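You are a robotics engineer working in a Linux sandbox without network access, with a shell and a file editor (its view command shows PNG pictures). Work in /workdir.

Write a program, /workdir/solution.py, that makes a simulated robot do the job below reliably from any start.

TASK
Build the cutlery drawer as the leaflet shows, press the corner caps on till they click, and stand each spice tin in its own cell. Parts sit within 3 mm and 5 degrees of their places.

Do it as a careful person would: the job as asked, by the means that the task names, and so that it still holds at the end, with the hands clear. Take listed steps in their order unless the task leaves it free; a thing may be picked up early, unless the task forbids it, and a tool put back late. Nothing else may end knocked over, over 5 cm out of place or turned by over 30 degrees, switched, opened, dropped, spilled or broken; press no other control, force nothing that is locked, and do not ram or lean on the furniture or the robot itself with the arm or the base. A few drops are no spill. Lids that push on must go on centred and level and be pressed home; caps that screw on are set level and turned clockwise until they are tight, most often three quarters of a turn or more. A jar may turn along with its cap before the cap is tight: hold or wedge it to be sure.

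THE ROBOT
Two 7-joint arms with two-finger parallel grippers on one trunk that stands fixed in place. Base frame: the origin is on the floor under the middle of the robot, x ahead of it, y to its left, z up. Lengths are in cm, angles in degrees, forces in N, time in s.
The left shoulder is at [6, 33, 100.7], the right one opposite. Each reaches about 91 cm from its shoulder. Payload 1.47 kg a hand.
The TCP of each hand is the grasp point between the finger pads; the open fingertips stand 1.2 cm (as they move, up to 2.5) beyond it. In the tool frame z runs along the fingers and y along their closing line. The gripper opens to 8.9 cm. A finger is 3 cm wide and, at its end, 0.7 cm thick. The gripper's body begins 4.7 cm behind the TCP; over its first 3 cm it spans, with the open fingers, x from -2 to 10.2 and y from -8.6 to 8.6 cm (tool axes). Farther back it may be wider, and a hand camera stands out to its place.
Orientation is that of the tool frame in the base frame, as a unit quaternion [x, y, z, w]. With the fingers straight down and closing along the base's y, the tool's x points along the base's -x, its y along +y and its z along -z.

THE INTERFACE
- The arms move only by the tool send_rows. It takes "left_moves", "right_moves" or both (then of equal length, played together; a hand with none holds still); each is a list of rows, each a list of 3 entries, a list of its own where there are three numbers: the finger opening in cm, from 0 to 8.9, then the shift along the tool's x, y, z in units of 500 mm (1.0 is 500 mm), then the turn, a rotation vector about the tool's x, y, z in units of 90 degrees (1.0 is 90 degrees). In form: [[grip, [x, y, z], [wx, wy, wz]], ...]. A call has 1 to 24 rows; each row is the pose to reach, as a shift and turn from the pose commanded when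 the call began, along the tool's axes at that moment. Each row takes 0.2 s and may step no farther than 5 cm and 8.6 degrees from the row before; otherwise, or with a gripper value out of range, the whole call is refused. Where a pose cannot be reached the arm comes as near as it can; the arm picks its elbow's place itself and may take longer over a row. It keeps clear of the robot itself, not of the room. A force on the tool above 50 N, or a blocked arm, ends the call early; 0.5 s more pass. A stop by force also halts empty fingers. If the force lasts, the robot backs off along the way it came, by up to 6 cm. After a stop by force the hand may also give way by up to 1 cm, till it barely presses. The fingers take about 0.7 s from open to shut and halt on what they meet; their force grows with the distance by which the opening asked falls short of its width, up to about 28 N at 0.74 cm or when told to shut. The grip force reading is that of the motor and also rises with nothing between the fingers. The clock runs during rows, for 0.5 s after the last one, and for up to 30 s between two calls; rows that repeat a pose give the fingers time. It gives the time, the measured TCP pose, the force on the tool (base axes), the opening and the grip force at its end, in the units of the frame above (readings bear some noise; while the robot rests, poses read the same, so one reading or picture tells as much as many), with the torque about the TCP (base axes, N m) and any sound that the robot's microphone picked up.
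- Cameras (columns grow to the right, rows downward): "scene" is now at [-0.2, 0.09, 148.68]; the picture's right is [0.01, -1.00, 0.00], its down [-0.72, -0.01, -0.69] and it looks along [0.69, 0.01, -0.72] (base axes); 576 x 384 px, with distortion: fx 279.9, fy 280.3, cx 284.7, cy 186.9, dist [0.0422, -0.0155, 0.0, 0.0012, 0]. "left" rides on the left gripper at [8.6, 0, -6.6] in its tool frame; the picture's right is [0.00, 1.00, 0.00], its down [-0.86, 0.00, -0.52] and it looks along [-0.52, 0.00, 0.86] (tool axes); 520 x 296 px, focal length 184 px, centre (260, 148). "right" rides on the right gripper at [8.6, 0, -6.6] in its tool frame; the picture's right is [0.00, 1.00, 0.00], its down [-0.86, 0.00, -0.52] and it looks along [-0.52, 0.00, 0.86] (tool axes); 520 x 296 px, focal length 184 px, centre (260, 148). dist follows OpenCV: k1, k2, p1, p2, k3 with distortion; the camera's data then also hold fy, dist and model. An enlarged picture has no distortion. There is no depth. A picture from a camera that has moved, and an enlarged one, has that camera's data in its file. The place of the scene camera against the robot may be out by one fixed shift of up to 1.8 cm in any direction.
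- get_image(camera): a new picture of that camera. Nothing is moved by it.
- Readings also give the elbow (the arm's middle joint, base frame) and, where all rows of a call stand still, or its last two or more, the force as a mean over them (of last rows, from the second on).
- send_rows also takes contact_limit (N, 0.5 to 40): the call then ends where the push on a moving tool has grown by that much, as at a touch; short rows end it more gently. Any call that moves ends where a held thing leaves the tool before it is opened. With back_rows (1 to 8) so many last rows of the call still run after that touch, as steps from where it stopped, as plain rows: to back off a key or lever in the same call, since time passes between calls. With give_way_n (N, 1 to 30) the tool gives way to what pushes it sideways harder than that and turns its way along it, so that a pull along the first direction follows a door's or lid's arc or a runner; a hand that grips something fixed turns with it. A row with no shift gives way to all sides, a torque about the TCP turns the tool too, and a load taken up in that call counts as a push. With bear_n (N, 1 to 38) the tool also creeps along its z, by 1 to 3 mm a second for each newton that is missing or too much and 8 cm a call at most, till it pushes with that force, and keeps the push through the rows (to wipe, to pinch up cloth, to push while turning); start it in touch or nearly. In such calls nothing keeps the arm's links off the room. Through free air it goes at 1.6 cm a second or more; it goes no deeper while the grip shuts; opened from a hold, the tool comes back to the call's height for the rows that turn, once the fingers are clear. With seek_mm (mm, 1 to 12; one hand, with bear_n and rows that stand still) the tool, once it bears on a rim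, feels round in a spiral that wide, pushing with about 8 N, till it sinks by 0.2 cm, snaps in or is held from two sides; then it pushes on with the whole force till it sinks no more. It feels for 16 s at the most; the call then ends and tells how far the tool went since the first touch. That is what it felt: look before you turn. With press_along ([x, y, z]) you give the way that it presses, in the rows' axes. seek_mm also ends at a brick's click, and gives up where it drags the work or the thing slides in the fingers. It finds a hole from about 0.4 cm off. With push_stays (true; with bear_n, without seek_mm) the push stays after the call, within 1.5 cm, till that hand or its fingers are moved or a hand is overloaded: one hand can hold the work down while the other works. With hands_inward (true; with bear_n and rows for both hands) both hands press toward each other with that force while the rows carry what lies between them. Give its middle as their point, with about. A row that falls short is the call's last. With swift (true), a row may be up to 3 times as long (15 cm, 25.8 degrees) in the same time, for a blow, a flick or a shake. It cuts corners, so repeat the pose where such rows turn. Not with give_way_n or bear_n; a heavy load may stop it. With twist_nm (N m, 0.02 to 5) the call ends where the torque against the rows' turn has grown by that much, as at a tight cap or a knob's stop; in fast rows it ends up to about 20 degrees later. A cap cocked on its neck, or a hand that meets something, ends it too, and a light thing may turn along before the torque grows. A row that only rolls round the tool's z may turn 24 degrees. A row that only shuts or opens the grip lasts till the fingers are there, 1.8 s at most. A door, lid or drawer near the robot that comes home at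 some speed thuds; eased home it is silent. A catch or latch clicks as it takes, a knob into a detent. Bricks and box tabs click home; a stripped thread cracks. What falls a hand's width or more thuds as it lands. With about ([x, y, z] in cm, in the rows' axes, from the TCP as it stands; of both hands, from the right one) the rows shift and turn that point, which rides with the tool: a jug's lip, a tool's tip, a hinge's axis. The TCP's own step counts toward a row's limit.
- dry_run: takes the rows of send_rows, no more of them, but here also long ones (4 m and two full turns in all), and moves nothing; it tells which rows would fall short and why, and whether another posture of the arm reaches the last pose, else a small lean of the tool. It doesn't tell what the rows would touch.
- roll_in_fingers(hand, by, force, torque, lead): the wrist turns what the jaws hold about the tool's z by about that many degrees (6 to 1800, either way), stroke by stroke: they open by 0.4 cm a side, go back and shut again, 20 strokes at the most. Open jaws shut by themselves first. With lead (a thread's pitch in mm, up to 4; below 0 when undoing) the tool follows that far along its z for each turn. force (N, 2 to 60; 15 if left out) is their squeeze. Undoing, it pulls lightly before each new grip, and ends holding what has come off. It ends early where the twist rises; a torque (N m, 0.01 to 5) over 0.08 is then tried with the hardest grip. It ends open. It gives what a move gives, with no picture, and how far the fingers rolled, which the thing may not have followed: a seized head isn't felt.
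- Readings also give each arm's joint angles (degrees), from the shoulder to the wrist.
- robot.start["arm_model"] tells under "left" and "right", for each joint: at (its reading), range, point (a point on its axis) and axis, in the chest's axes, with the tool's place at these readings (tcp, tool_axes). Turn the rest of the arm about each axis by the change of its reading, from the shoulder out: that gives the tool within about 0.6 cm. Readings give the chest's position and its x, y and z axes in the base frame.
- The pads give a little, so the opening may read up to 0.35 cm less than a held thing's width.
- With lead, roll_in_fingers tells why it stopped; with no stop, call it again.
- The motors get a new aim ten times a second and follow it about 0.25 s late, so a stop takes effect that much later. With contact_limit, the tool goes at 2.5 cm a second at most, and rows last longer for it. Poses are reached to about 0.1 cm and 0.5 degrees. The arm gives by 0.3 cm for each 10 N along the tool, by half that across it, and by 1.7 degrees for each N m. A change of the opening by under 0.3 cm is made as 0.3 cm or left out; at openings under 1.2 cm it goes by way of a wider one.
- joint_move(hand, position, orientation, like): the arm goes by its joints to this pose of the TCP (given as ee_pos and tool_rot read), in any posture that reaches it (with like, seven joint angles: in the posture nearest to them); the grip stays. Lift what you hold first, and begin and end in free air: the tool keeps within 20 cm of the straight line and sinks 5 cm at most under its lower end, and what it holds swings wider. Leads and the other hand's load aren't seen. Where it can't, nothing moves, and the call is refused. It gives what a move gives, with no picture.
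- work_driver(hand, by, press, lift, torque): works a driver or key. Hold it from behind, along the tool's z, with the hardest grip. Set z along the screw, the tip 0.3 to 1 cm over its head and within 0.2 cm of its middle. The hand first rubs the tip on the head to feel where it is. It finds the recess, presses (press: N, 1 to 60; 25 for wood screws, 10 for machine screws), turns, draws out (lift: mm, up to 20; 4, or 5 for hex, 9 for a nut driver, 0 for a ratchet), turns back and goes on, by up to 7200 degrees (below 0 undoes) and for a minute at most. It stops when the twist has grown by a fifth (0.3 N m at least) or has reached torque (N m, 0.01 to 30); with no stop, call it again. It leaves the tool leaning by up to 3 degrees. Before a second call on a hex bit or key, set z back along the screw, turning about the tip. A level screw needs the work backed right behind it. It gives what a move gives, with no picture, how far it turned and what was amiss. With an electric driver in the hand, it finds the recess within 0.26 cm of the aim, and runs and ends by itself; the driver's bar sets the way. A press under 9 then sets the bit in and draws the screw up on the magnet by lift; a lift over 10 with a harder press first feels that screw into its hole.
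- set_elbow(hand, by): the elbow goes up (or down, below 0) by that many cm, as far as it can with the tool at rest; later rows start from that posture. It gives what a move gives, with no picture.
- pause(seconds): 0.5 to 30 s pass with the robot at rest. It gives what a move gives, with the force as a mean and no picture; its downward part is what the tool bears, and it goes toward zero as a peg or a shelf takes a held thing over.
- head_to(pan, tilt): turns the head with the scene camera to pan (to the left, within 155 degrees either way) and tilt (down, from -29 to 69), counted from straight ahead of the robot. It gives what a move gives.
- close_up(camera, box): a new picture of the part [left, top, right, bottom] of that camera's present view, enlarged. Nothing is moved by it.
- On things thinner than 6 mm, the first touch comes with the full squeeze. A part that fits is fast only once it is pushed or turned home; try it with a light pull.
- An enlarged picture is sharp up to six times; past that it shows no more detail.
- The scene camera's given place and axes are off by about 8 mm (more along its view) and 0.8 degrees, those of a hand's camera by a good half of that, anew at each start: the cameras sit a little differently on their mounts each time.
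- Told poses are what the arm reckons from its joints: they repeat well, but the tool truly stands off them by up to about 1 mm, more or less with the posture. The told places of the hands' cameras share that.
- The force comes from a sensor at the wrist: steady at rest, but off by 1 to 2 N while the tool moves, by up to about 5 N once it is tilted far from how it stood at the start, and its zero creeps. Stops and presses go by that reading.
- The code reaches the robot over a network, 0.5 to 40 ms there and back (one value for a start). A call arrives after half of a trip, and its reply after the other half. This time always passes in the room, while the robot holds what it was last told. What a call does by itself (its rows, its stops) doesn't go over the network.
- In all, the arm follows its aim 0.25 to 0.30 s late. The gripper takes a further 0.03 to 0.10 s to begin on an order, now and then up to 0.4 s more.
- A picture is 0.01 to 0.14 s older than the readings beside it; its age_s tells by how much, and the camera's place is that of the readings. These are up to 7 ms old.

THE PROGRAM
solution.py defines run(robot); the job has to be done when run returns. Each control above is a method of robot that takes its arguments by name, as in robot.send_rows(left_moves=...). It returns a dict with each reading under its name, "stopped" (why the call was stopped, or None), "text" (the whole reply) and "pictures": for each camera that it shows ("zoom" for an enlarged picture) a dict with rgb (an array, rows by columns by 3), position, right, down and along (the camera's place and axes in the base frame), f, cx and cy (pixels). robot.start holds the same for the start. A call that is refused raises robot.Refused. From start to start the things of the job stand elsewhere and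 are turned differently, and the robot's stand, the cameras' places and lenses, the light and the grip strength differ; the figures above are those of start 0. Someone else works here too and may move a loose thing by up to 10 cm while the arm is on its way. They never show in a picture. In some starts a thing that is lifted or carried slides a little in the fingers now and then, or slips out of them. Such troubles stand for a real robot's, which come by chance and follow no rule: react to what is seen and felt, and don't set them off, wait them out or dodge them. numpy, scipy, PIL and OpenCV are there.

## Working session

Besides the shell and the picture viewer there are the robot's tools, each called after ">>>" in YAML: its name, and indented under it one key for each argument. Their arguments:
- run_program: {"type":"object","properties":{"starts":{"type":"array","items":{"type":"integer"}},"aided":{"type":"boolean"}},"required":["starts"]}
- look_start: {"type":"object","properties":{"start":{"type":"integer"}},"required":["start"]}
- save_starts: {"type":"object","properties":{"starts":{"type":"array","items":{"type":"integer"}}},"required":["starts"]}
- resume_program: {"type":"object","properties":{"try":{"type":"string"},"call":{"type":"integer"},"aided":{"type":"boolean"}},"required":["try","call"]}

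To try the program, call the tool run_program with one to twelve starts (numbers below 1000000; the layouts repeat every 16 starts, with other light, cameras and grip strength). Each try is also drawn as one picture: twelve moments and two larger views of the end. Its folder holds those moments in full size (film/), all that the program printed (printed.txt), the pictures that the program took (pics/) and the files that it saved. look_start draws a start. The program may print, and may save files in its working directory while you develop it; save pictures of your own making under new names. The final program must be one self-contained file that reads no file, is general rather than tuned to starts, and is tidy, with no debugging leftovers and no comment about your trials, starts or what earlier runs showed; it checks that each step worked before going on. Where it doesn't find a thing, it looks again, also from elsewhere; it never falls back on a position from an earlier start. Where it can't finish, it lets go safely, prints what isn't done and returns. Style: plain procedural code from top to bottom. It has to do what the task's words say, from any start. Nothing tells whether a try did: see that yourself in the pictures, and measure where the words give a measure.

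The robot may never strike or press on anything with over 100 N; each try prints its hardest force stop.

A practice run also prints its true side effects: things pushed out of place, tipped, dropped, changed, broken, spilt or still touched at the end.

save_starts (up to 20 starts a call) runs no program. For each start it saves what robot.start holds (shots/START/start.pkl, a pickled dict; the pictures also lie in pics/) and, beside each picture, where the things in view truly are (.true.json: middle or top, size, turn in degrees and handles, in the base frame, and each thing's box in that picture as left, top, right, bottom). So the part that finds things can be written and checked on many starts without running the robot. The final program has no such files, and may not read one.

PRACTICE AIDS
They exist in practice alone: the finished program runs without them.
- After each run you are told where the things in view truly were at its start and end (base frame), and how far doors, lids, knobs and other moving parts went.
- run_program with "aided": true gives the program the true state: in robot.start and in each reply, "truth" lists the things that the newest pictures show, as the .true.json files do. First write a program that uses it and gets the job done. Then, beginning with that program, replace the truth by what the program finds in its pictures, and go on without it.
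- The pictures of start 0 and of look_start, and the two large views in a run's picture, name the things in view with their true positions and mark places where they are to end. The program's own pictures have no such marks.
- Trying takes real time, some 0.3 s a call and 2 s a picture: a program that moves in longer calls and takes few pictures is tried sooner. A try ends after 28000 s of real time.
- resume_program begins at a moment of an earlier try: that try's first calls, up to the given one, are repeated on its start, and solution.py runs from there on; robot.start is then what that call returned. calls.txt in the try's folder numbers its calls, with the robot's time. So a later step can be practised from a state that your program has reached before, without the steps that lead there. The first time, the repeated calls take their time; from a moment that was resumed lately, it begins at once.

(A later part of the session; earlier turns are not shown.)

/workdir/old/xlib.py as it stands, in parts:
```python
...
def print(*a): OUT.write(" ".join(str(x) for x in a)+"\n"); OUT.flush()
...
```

View /workdir/m1.png

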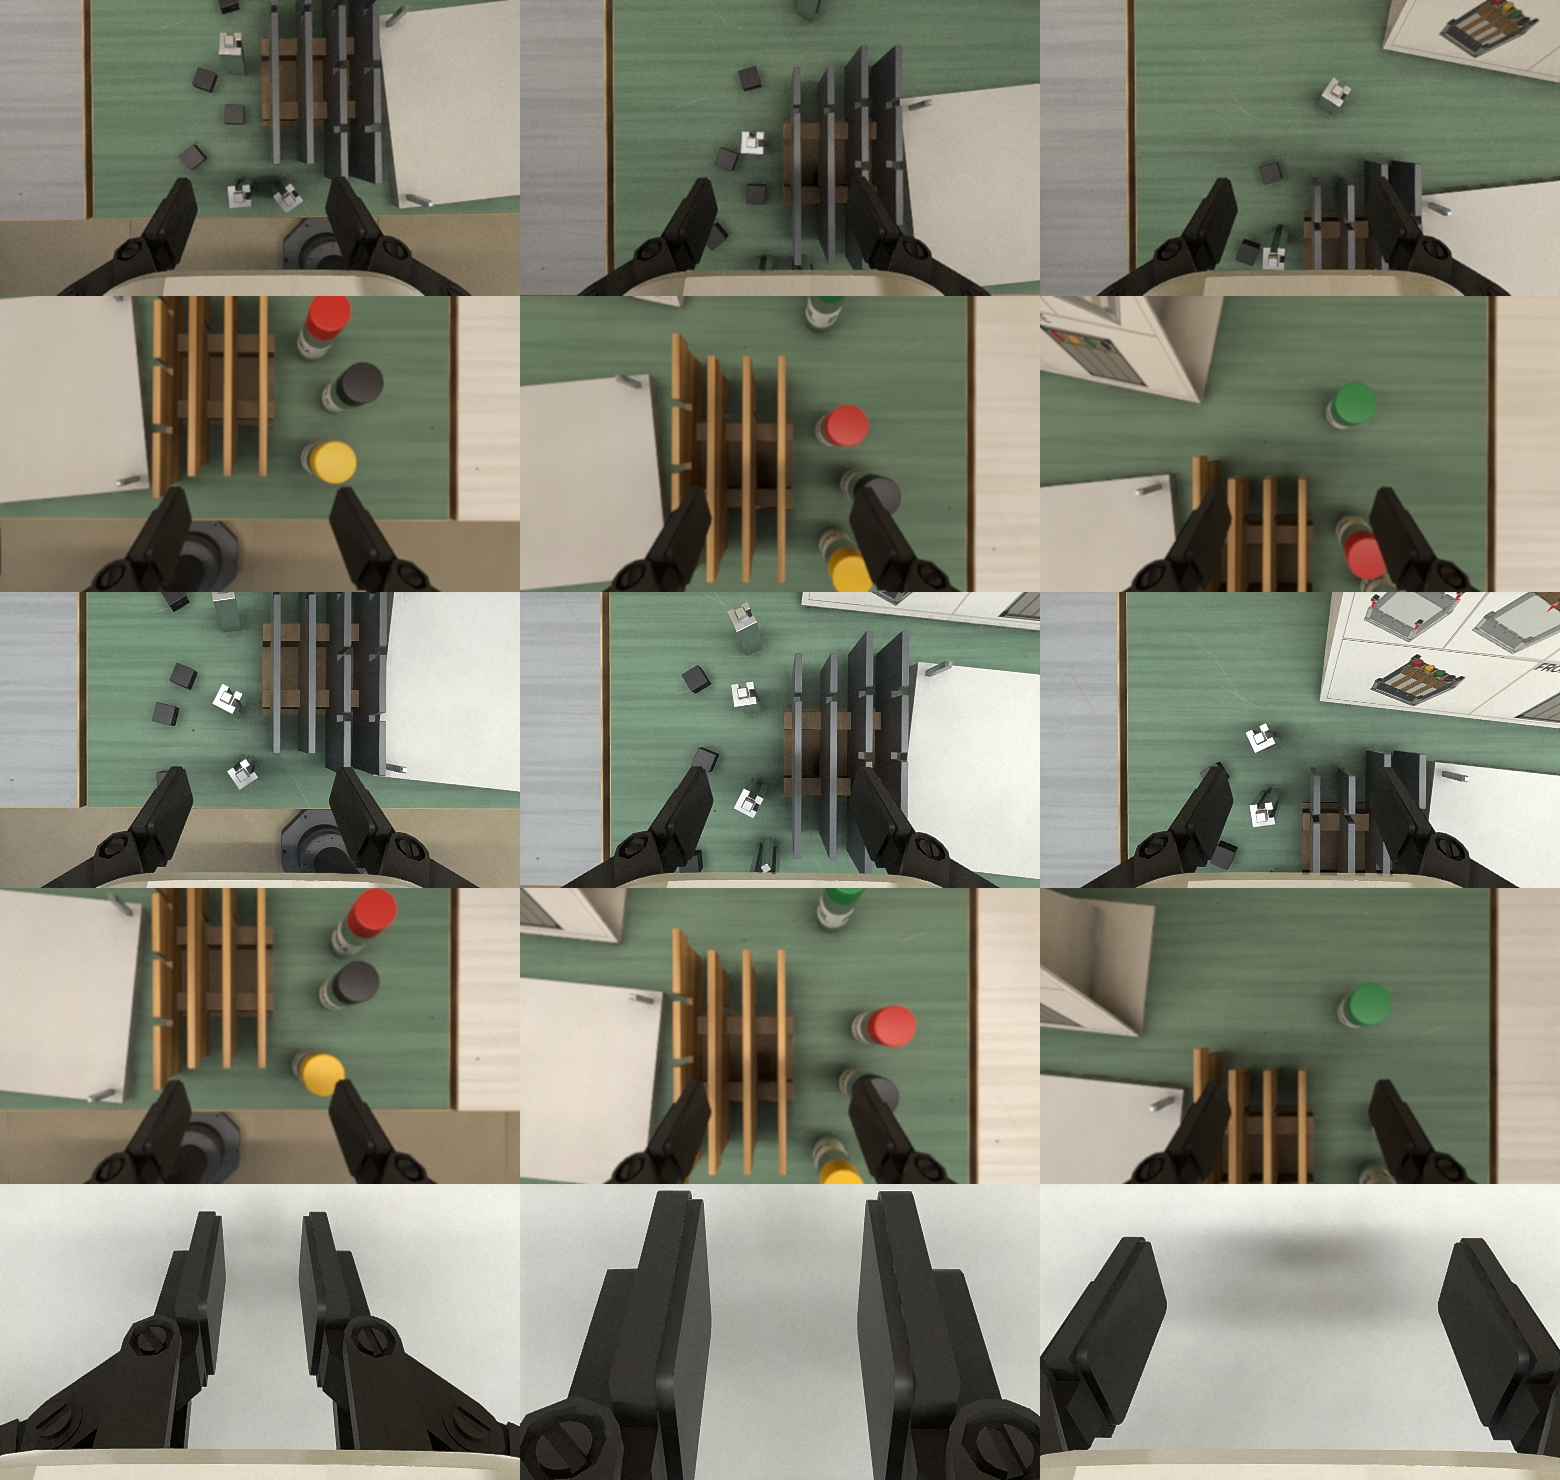

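```bash
cd /workdir; mkdir -p src old; mv g1.py g2.py g3.py x?.py v0.py xlib.py old/
cat > src/a_shapes.py <<'E'
"""Builds the cutlery drawer in the leaflet's order and stands the spice tins in its cells.

Lengths are in cm and angles in degrees. A pose is a 4 x 4 matrix. A part's own frame has its
origin in the middle of its underside; the drawer floor's x points to the back, its y to the left.
"""
import cv2
import numpy as np
from scipy.optimize import least_squares
from scipy.spatial.transform import Rotation


# ---------------------------------------------------------------- poses

def frame(x=0.0, y=0.0, z=0.0, yaw=0.0):
    c, s = np.cos(np.radians(yaw)), np.sin(np.radians(yaw))
    return np.array([[c, -s, 0, x], [s, c, 0, y], [0, 0, 1, z], [0, 0, 0, 1.0]])


def twist(six):
    """The pose made of a shift and a rotation vector."""
    pose = frame(*six[:3])
    pose[:3, :3] = Rotation.from_rotvec(six[3:], degrees=True).as_matrix()
    return pose


def inverse(pose):
    return np.linalg.inv(pose)


def difference(origin, pose):
    """Shift and rotation vector from one pose to another, in the axes of the first."""
    step = inverse(origin) @ pose
    return np.r_[step[:3, 3], Rotation.from_matrix(step[:3, :3]).as_rotvec(degrees=True)]


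def moved(pose, points):
    return np.asarray(points) @ pose[:3, :3].T + pose[:3, 3]


def raised(pose, by):
    return frame(z=by) @ pose


def yaw_of(pose):
    return np.degrees(np.arctan2(pose[1, 0], pose[0, 0]))


def wrapped(angle, period=360):
    return (angle + period / 2) % period - period / 2


def tool_pose(point, heading, tilt, roll=0.0):
    """Fingers down and leaning toward the heading by the tilt, with the camera ahead of them."""
    pose = frame(*point)
    pose[:3, :3] = Rotation.from_euler("ZYX", [heading, -tilt, 180 + roll], degrees=True).as_matrix()
    return pose


def tool_angles(pose):
    heading, pitch, roll = Rotation.from_matrix(pose[:3, :3]).as_euler("ZYX", degrees=True)
    return np.array([heading, -pitch, wrapped(roll - 180)])


# ---------------------------------------------------------------- the kit

FLOOR_TOP = 1.6
WALL_HEIGHT = 6.0
PEG_X, PEG_Y, PEG_HEIGHT = 12.5, 15.0, 3.4
RAIL_X = 6.8
DIVIDER_YS = (7.5, 0.0, -7.5)
SLOT = 0.48
CORNERS = {"back right": (1, -1, 180), "back left": (1, 1, -90),
           "front right": (-1, -1, 90), "front left": (-1, 1, 0)}
TIN_YS = {"paprika": 11.25, "turmeric": 3.75, "basil": -3.75, "pepper": -11.25}


def ring(corners, z):
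    points = [(x, y, z) for x, y in corners]
    return list(zip(points, points[1:] + points[:1]))


def rectangle(x0, x1, y0, y1, z):
    return ring([(x0, y0), (x1, y0), (x1, y1), (x0, y1)], z)


def square(half, z, x=0.0, y=0.0):
    return rectangle(x - half, x + half, y - half, y + half, z)


def circle(radius, z):
    angles = np.radians(np.arange(0, 360, 10))
    return ring(radius * np.c_[np.cos(angles), np.sin(angles)], z)


def dots(segments):
    """Points along edges, with their directions; short edges get theirs closer together."""
    rows = []
    for a, b in np.array(segments, float):
        length = np.linalg.norm(b - a)
        count = int(np.clip(length / 0.15, 2, 7 + length / 1.2))
        rows += [np.r_[a + (b - a) * (k + 1) / (count + 1), (b - a) / length] for k in range(count)]
    return np.array(rows)


def shape(height, outline, boxes, tint, period, more_edges=()):
    """outline runs anticlockwise round the top face; tint is the mix of red, green and blue in
    which that face is brighter than the table; period is the turn that leaves the part the same."""
    return {"height": height, "outline": dots(outline), "edges": dots(list(outline) + list(more_edges)),
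            "boxes": np.array(boxes, float), "tint": np.array(tint, np.float32), "period": period}


def board(length, notches, tint, period):
    cuts = [-length / 2] + [x + side for x in sorted(notches) for side in (-SLOT, SLOT)] + [length / 2]
    spans = list(zip(cuts[::2], cuts[1::2]))
    outline = [edge for a, b in spans for edge in rectangle(a, b, -0.4, 0.4, WALL_HEIGHT)]
    return shape(WALL_HEIGHT, outline, [(-length / 2, length / 2, -0.4, 0.4, 0, WALL_HEIGHT)], tint, period)


def tin(tint):
    return shape(8.0, circle(2.2, 8.0), [(-2.2, 2.2, -0.9, 0.9, 0, 8), (-0.9, 0.9, -2.2, 2.2, 0, 8),
                                         (-1.7, 1.7, -1.7, 1.7, 0, 8)], tint, 10)


PEGS = [(sx * PEG_X, sy * PEG_Y) for sx, sy, _ in CORNERS.values()]
POST_SECTION = [(-1.3, -1.3), (-SLOT, -1.3), (-SLOT, -0.65), (SLOT, -0.65), (SLOT, -1.3), (1.3, -1.3),
                (1.3, -SLOT), (0.65, -SLOT), (0.65, SLOT), (1.3, SLOT), (1.3, 1.3), (-1.3, 1.3)]
SHAPES = {
    "floor": shape(FLOOR_TOP, rectangle(-14, 14, -16.5, 16.5, FLOOR_TOP),
                   [(-14, 14, -16.5, 16.5, 0, FLOOR_TOP)]
                   + [(x - 0.4, x + 0.4, y - 0.4, y + 0.4, 0, FLOOR_TOP + PEG_HEIGHT) for x, y in PEGS],
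                   (0.5, 0, 0.5), 180),
    "post": shape(WALL_HEIGHT, ring(POST_SECTION, WALL_HEIGHT),
                  [(-1.3, 0.65, -0.65, 1.3, 0, 6), (0.65, 1.3, SLOT, 1.3, 0, 6),
                   (-1.3, -SLOT, -1.3, -0.65, 0, 6), (SLOT, 1.3, -1.3, -SLOT, 0, 6),
                   (-0.6, 0.6, -0.6, 0.6, 6, 6.9)],
                  (1, -1, 1), 360, square(0.45, 6.9) + ring(POST_SECTION, 0)
                  + [((x, y, 0), (x, y, 6)) for x, y in POST_SECTION if max(abs(x), abs(y)) > 1]),
    "cap": shape(1.3, square(1.3, 1.3), [(-1.3, 1.3, -1.3, 1.3, 0, 1.3)], (0.5, -1.5, 0.5), 90,
                 square(1.3, 0)),
    "long wall": board(28.5, DIVIDER_YS, (1, -1, 1), 180),
    "short wall": board(23.5, [RAIL_X], (1, -1, 1), 360),
    "rail": board(30.8, DIVIDER_YS, (1.3, 0, -0.8), 180),
    "divider": board(25.8, [], (1.3, 0, -0.8), 360),
    "paprika": tin((1, -1, 0)),
    "turmeric": tin((0.5, 0.5, -1)),
    "basil": tin((-1.5, 1.2, -0.5)),
    "pepper": tin((0.5, -1.5, 0.5)),
}
BOARDS = ("long wall", "short wall", "rail", "divider")


# ---------------------------------------------------------------- the hand

SIDE = {"left": 1, "right": -1}
WIDE_OPEN = 8.9
CAMERA_MOUNT = twist([8.645, 0, -6.62, 0, -31.13, 0]) @ frame(yaw=90)


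def fingertip(opening):
    """How far the fingertips stand beyond the TCP; they swing on parallel links."""
    return np.sqrt(5.5 ** 2 - (opening / 2 - 0.9) ** 2) - 3.0


def gripper_boxes(opening):
    tip = fingertip(opening)
    boxes = [(-2, 2, -5, 5, -8, -4.7), (-3, 3, -5, 5, -12, -8), (-3.8, 3.8, -4.5, 4.5, -22, -12)]
    for half, inner, outer, top, bottom in ((1.55, 0, 0.7, 1, 0), (1.55, 0, 1.25, 3.9, 1),
                                            (1.5, 0.2, 1.8, 4.7, 3.2), (1.3, 0, 3.0, 7, 4.0),
                                            (1.0, 0, 4.3, 8, 5.2)):
        for side in (1, -1):
            ys = sorted(side * (opening / 2 + y) for y in (inner, outer))
            boxes.append((-half, half, *ys, tip - top, tip - bottom))
    return np.array(boxes)
E
cat > src/b_vision.py <<'E'


# ---------------------------------------------------------------- pictures
# A picture holds rgb, f, centre (in array coordinates), camera (its pose) and fingers (the pose
# and boxes of the gripper that took it). A solid is such a pair of a pose and boxes.

def project(picture, points):
    local = moved(inverse(picture["camera"]), points)
    return local[..., :2] / np.maximum(local[..., 2:], 0.5) * picture["f"] + picture["centre"]


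def in_sight(picture, points, solids):
    """Which points lie inside the picture and behind none of the solids."""
    size = np.array(picture["rgb"].shape[1::-1])
    pixels = project(picture, points)
    seen = np.all((pixels > 3) & (pixels < size - 4), axis=1)
    hand_pose, hand_boxes = picture["fingers"]
    for pose, boxes, margin in [(hand_pose, hand_boxes, 0.08)] + [(p, b, -0.03) for p, b in solids]:
        eye = moved(inverse(pose), picture["camera"][:3, 3])
        rays = moved(inverse(pose), points) - eye + 1e-9
        for box in boxes:
            a, b = (box[::2] - margin - eye) / rays, (box[1::2] + margin - eye) / rays
            enter, leave = np.minimum(a, b).max(axis=1), np.maximum(a, b).min(axis=1)
            seen &= (enter > leave) | (enter > 1) | (leave < 0)
    return seen


def colours_at(picture, pixels):
    pixels = pixels.astype(np.float32)
    return cv2.remap(picture["rgb"], pixels[..., 0], pixels[..., 1], cv2.INTER_CUBIC,
                     borderMode=cv2.BORDER_REPLICATE)


def trace_edges(picture, pose, edges, reach, solids, tint=None):
    """Looks across each visible edge point, up to reach pixels, for the edge in the picture."""
    edges = edges[in_sight(picture, moved(pose, edges[:, :3]), solids)]
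    pixels = project(picture, moved(pose, edges[:, :3]))
    along = project(picture, moved(pose, edges[:, :3] + 0.01 * edges[:, 3:])) - pixels
    along /= np.linalg.norm(along, axis=1, keepdims=True) + 1e-12
    across = np.c_[-along[:, 1], along[:, 0]]
    if not len(edges):
        return edges, pixels, across, np.zeros(0, bool)
    steps = np.arange(-reach - 1.5, reach + 1.6, 0.5)
    lines = pixels[:, None] + steps[:, None] * across[:, None]
    profile = sum(colours_at(picture, lines + k * along[:, None]) for k in (-1.5, -0.5, 0.5, 1.5)) / 4
    slope, steps = profile[:, :-4] - profile[:, 4:], steps[2:-2]
    strength = np.linalg.norm(slope, axis=2) if tint is None else np.maximum(slope @ tint, 0)
    before, middle, after = strength[:, :-2], strength[:, 1:-1], strength[:, 2:]
    merit = np.sqrt(middle) * ((middle >= before) & (middle > after)) / (1 + (steps[1:-1] / reach) ** 2 / 2)
    best = np.arange(len(edges)), merit.argmax(axis=1)
    bend = np.minimum(before[best] - 2 * middle[best] + after[best], -1e-6)
    offset = steps[1:-1][best[1]] + np.clip((before[best] - after[best]) / bend / 4, -0.5, 0.5)
    return edges, pixels + offset[:, None] * across, across, (merit[best] > 0) & (middle[best] > 9)


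def edge_errors(picture, pose, trace):
    edges, pixels, across, found = trace
    return np.sum((project(picture, moved(pose, edges[:, :3])) - pixels) * across, axis=1)[found]


def fit(pictures, edges, boxes, guess, slack, reach, solids=()):
    """Moves a model till its edges lie on those of the pictures. slack tells how far it is likely
    to be off along and about its own axes. Gives the pose and the share of edge points that agree."""
    six, slack = np.zeros(6), np.array(slack, float)
    scales = [p["f"] / max(np.median(moved(inverse(p["camera"]) @ guess, edges[:, :3])[:, 2]), 5)
              for p in pictures]
    for width in (reach, reach / 2, reach / 4, 0, 0):
        pose = guess @ twist(six * slack)
        reaches = [max(2.5, width * scale) for scale in scales]
        traces = [trace_edges(p, pose, edges, r, [(pose, boxes), *solids]) for p, r in zip(pictures, reaches)]
        noise = np.concatenate([np.full(t[3].sum(), r / 4) for t, r in zip(traces, reaches)])
        if len(noise) < 6:
            return guess, 0.0
        for _ in range(5):
            poses = [guess @ twist((six + nudge) * slack) for nudge in np.vstack([np.zeros(6), np.eye(6) / 100])]
            errors = np.array([np.concatenate([edge_errors(p, pose, t) for p, t in zip(pictures, traces)])
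                               for pose in poses])
            slopes = (errors[1:] - errors[0]) * 100
            weighted = slopes / (noise ** 2 + errors[0] ** 2) / 4
            six -= np.linalg.solve(weighted @ slopes.T + np.eye(6), weighted @ errors[0] + six)
    return guess @ twist(six * slack), np.sum(abs(errors[0]) < 1.3) / sum(len(t[3]) for t in traces)


def search(picture, kind, foot, yaws, around, radius, count, cell=0.1):
    """Slides the outline of a standing part's top over the picture, as seen from straight above.
    Gives the best places as (score, pose)."""
    form = SHAPES[kind]
    points, directions = form["outline"][:, :3], form["outline"][:, 3:]
    rim = int(np.linalg.norm(points[:, :2], axis=1).max() / cell) + 2
    half = int(radius / cell)
    axis = np.arange(-half - rim, half + rim + 1) * cell
    plane = np.dstack([*np.meshgrid(around[0] + axis, around[1] + axis),
                       np.full((len(axis),) * 2, foot + form["height"])])
    grain = cell * picture["f"] / (picture["camera"][2, 3] - plane[0, 0, 2])
    smooth = dict(picture, rgb=cv2.GaussianBlur(picture["rgb"] @ form["tint"], (0, 0), max(0.5, 0.8 * grain)))
    flat = colours_at(smooth, project(picture, plane))
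    coarse = plane[2::4, 2::4]
    seen = in_sight(picture, coarse.reshape(-1, 3), []).reshape(coarse.shape[:2])
    slope = np.dstack(np.gradient(flat)[::-1])
    slope *= (cv2.resize(seen.astype(np.float32), flat.shape) / (np.linalg.norm(slope, axis=2) + 4))[..., None]
    slope_x, slope_y = cv2.split(cv2.GaussianBlur(slope, (0, 0), 0.6))
    best, best_yaw = np.full((2 * half + 1,) * 2, -1.0), np.zeros((2 * half + 1,) * 2)
    for yaw in yaws:
        score = np.zeros(best.shape, np.float32)
        turn = frame(yaw=yaw)
        for (u, v), (dx, dy, _) in zip(np.rint(moved(turn, points)[:, :2] / cell).astype(int) + rim,
                                       moved(turn, directions).tolist()):
            window = np.s_[v:v + len(score), u:u + len(score)]
            score += dx * slope_y[window] - dy * slope_x[window]
        score /= len(points)
        best_yaw[score > best] = yaw
        best = np.maximum(best, score)
    places = []
    for _ in range(count):
        v, u = np.unravel_index(best.argmax(), best.shape)
        places.append((best[v, u], frame(*plane[v + rim, u + rim, :2], foot, best_yaw[v, u])))
        extent = np.maximum(points[:, :2].max(axis=0) * 1.4, 2) / cell
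        cv2.ellipse(best, ((int(u), int(v)), tuple(2 * extent), best_yaw[v, u]), -1, -1)
    return places
E
cat > t1.py <<'E'
import pickle,time
exec(open('src/a_shapes.py').read()+open('src/b_vision.py').read())
np.set_printoptions(suppress=True,precision=2,linewidth=200)
C=pickle.load(open('cal005.pkl','rb'))
def conv(p,d):
    T=frame(*p['position']); T[:3,:3]=np.array([p['right'],p['down'],p['along']]).T
    tl=T@inverse(CAMERA_MOUNT)
    return dict(rgb=p['rgb'].astype(np.float32),f=p['f'],centre=np.array([p['cx'],p['cy']])-.5,camera=T@twist(d[:6]),fingers=(tl,gripper_boxes(p['opening'])))
for s in (4,11):
    L=pickle.load(open(f'runs/005_start{s}/log.pkl','rb'))
    for h,kinds in (('left',['post','cap','long wall','short wall']),('right',['rail','divider',*TIN_YS])):
        pics=[conv(p,C[s,h]) for p in L if p['tag']=='survey' and p['cam']==h]
        for k in kinds:
            for pic in (pics[1:2] if k in BOARDS else pics[::2]):
                t=time.time(); foot=C[s,h][8]-1.6+(.4 if k in BOARDS else 0)
                r=search(pic,k,foot,np.arange(-3,3.1,.5) if k in BOARDS else np.arange(0,SHAPES[k]['period'],10),pic['camera'][:2,3],18,2 if k in TIN_YS else 5)
                print(s,k,'%.1fs'%(time.time()-t),' | '.join('%.2f %.1f %.1f %d'%(a,*T[:2,3],yaw_of(T)) for a,T in r))
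E
python3 t1.py
```

```text
4 post 0.3s 0.77 54.0 36.8 0 | 0.74 53.6 30.9 40 | 0.68 72.4 37.6 0 | 0.37 62.0 21.0 -90 | 0.36 74.9 19.5 -19
4 post 0.3s 0.78 92.4 29.8 -30 | 0.59 72.3 37.7 -10 | 0.42 76.1 27.4 90 | 0.38 76.1 33.3 0 | 0.34 79.1 19.4 -19
4 cap 0.1s 0.40 69.6 42.0 70 | 0.40 58.5 43.8 40 | 0.38 64.6 37.8 0 | 0.36 56.0 18.9 0 | 0.35 53.9 36.6 70
4 cap 0.1s 0.43 70.7 42.1 70 | 0.41 82.1 38.5 10 | 0.37 70.4 37.7 70 | 0.35 82.3 20.2 0 | 0.34 82.3 23.8 80
4 long wall 0.3s 0.51 68.8 28.3 0 | 0.47 68.7 32.3 0 | 0.41 69.5 24.3 0 | 0.37 77.0 20.3 0 | 0.15 89.1 28.4 0
4 short wall 0.2s 0.74 69.5 28.3 0 | 0.66 69.5 32.3 0 | 0.45 70.2 24.3 0 | 0.38 70.3 20.3 0 | 0.18 89.1 24.2 0
4 rail 0.2s 0.53 71.9 -34.2 0 | 0.52 71.9 -30.2 0 | 0.49 69.5 -22.2 0 | 0.46 71.9 -26.2 0 | 0.15 90.3 -21.6 3
4 divider 0.1s 0.84 69.5 -34.2 0 | 0.83 69.5 -30.2 0 | 0.70 69.4 -26.2 0 | 0.54 72.0 -22.2 0 | 0.28 90.2 -22.3 0
4 paprika 0.0s 0.63 58.4 -41.6 0 | 0.56 73.3 -40.7 0
4 paprika 0.0s 0.52 74.3 -41.0 0 | 0.20 82.3 -24.8 0
4 turmeric 0.0s 0.81 58.4 -41.6 0 | 0.44 74.1 -41.2 0
4 turmeric 0.0s 0.41 74.3 -41.0 0 | 0.32 90.6 -39.7 0
4 basil 0.0s 0.36 73.3 -36.6 0 | 0.30 69.4 -36.6 0
4 basil 0.0s 0.75 90.5 -39.6 0 | 0.33 79.0 -36.6 0
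4 pepper 0.0s 0.54 66.5 -44.4 0 | 0.54 73.3 -40.7 0
4 pepper 0.0s 0.39 74.5 -40.9 0 | 0.25 78.8 -36.6 0
11 post 0.2s 0.83 64.1 37.9 -30 | 0.76 55.4 36.2 29 | 0.40 62.0 25.0 -90 | 0.36 63.8 23.2 -90 | 0.36 57.8 35.6 -149
11 post 0.3s 0.82 85.4 38.7 29 | 0.80 76.6 38.5 10 | 0.44 89.5 19.4 70 | 0.43 76.1 31.3 90 | 0.41 76.0 27.3 90
11 cap 0.1s 0.48 62.9 47.1 80 | 0.44 68.4 45.4 70 | 0.41 65.9 39.1 59 | 0.40 60.5 23.6 0 | 0.39 67.8 23.6 0
11 cap 0.1s 0.42 82.1 18.7 0 | 0.42 75.7 38.8 70 | 0.39 86.3 39.3 29 | 0.39 67.7 23.7 0 | 0.39 69.2 44.6 70
11 long wall 0.2s 0.54 68.6 28.3 0 | 0.50 68.7 32.3 0 | 0.45 69.5 24.3 0 | 0.38 69.4 20.5 -1 | 0.16 89.0 28.3 0
11 short wall 0.2s 0.78 69.4 28.3 0 | 0.68 69.3 32.3 0 | 0.47 70.1 24.3 0 | 0.39 70.1 20.5 -1 | 0.19 86.6 24.4 1
11 rail 0.2s 0.54 72.0 -34.2 0 | 0.54 72.1 -30.2 0 | 0.50 69.6 -22.2 0 | 0.48 72.1 -26.2 0 | 0.16 90.6 -22.7 -2
11 divider 0.1s 0.86 69.5 -34.2 0 | 0.85 69.5 -30.2 0 | 0.75 69.5 -26.2 0 | 0.54 72.0 -22.2 0 | 0.27 90.3 -22.0 1
11 paprika 0.0s 0.68 73.3 -46.1 0 | 0.58 56.4 -40.5 0
11 paprika 0.0s 0.21 83.1 -23.8 0 | 0.19 98.3 -16.8 0
11 turmeric 0.0s 0.69 56.4 -40.5 0 | 0.56 73.4 -46.1 0
11 turmeric 0.0s 0.31 89.6 -41.4 0 | 0.21 83.1 -23.8 0
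11 basil 0.0s 0.33 57.8 -36.7 0 | 0.27 60.2 -33.1 0
11 basil 0.0s 0.73 89.5 -41.2 0 | 0.32 83.0 -20.7 0
11 pepper 0.0s 0.57 73.2 -46.0 0 | 0.55 65.9 -44.1 0
11 pepper 0.0s 0.23 81.6 -33.0 0 | 0.22 82.6 -25.5 0
```

```bash
cd /workdir; python3 - <<'E'
import re
p='src/a_shapes.py'; s=open(p).read()
s=s.replace('''tint is the mix of red, green and blue in
    which that face is brighter than the table; period is the turn that leaves the part the same."""''','''tint is the mix of log red, green and blue
    in which that face outshines the table; period is the turn that leaves the part the same."""''')
s=s.replace("(0.5, 0, 0.5), 180),","(0.5, 0, 0.5), 180,\n                   [edge for x, y in PEGS for edge in square(0.2, FLOOR_TOP + PEG_HEIGHT, x, y)]),")
s=s.replace("(0.5, -1.5, 0.5)","(1, -2.1, 1)").replace("tin((-1.5, 1.2, -0.5))","tin((-1.2, 1.4, -0.4))").replace("(1.3, 0, -0.8)","(1.8, -0.8, 0)")
open(p,'w').write(s)
p='src/b_vision.py'; s=open(p).read()
s=s.replace('''    smooth = dict(picture, rgb=cv2.GaussianBlur(picture["rgb"] @ form["tint"], (0, 0), max(0.5, 0.8 * grain)))
''','''    tinted = 100 * np.log(picture["rgb"] + 20) @ form["tint"]
    smooth = dict(picture, rgb=cv2.GaussianBlur(tinted, (0, 0), max(0.5, 0.8 * grain)))
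''')
s=s.replace('''    rim = int(''','''    lengthwise = abs(directions[:, 0]) > abs(directions[:, 1])
    directions = directions / np.where(lengthwise, 2 * lengthwise.sum(), 2 * (~lengthwise).sum())[:, None]
    rim = int(''').replace("        score /= len(points)\n","")
open(p,'w').write(s)
E
python3 t1.py | grep -v post | cut -c1-150
```

```text
4 cap 0.1s 0.55 64.7 37.9 0 | 0.54 69.8 42.2 70 | 0.50 58.5 44.1 40 | 0.39 51.9 30.3 40 | 0.32 58.6 27.6 0
4 cap 0.1s 0.55 82.0 38.7 10 | 0.47 70.0 42.3 70 | 0.34 93.7 29.4 59 | 0.32 82.0 17.9 10 | 0.26 101.1 20.8 80
4 long wall 0.2s 0.43 68.8 28.3 0 | 0.41 68.7 32.3 0 | 0.41 69.5 24.3 0 | 0.35 77.0 20.4 0 | 0.17 64.7 36.9 -2
4 short wall 0.2s 0.67 69.5 28.3 0 | 0.61 69.5 32.3 0 | 0.44 70.2 24.2 0 | 0.36 62.7 20.2 1 | 0.24 71.5 38.6 -3
4 rail 0.2s 0.47 69.5 -22.2 0 | 0.40 71.9 -34.2 0 | 0.39 72.0 -30.2 0 | 0.35 71.9 -26.2 0 | 0.20 76.8 -40.8 3
4 divider 0.1s 0.79 69.5 -30.2 0 | 0.79 69.5 -34.2 0 | 0.72 69.5 -26.2 0 | 0.46 71.9 -22.2 0 | 0.39 74.2 -39.7 3
4 paprika 0.0s 0.56 73.3 -40.7 0 | 0.41 66.6 -44.4 0
4 paprika 0.0s 0.41 74.5 -40.9 0 | 0.21 80.7 -26.7 0
4 turmeric 0.0s 0.73 58.4 -41.5 0 | 0.46 73.3 -40.7 0
4 turmeric 0.0s 0.32 75.0 -40.6 0 | 0.25 90.5 -39.6 0
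4 basil 0.0s 0.34 73.3 -36.7 0 | 0.25 73.7 -27.9 0
4 basil 0.0s 0.73 90.5 -39.6 0 | 0.29 73.9 -36.8 0
4 pepper 0.0s 0.58 73.3 -40.7 0 | 0.56 66.6 -44.4 0
4 pepper 0.0s 0.43 74.5 -40.9 0 | 0.21 76.9 -33.3 0
11 cap 0.1s 0.50 68.5 45.3 70 | 0.45 63.1 47.9 80 | 0.35 65.0 39.2 59 | 0.34 53.9 36.8 40 | 0.28 58.8 27.5 0
11 cap 0.1s 0.36 84.9 40.0 20 | 0.35 74.2 39.8 10 | 0.32 68.4 45.1 80 | 0.31 82.0 17.7 80 | 0.27 91.8 30.2 80
11 long wall 0.2s 0.44 68.6 28.3 0 | 0.41 68.7 32.3 0 | 0.41 69.5 24.3 0 | 0.38 69.4 20.4 0 | 0.18 76.6 37.4 -1
11 short wall 0.2s 0.68 69.4 28.3 0 | 0.58 69.3 32.3 0 | 0.45 70.1 24.3 0 | 0.38 70.1 20.4 0 | 0.25 74.6 38.6 2
11 rail 0.2s 0.47 69.6 -22.2 0 | 0.40 72.1 -30.2 0 | 0.40 72.0 -34.2 0 | 0.35 72.1 -26.2 0 | 0.17 76.6 -40.7 3
11 divider 0.1s 0.79 69.5 -34.2 0 | 0.78 69.5 -30.2 0 | 0.74 69.6 -26.2 0 | 0.46 72.0 -22.2 0 | 0.37 74.5 -40.0 -3
11 paprika 0.0s 0.57 73.2 -45.9 0 | 0.45 56.5 -40.4 0
11 paprika 0.0s 0.23 83.1 -23.8 0 | 0.20 80.8 -26.7 0
11 turmeric 0.0s 0.66 56.4 -40.4 0 | 0.44 73.2 -45.9 0
11 turmeric 0.0s 0.25 83.1 -23.7 0 | 0.22 80.8 -26.7 0
11 basil 0.0s 0.23 73.5 -27.9 0 | 0.22 61.2 -27.8 0
11 basil 0.0s 0.71 89.5 -41.2 0 | 0.25 83.0 -20.7 0
11 pepper 0.0s 0.59 73.2 -46.0 0 | 0.58 65.9 -44.2 0
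11 pepper 0.0s 0.21 77.1 -33.4 0 | 0.20 72.8 -33.2 0
```

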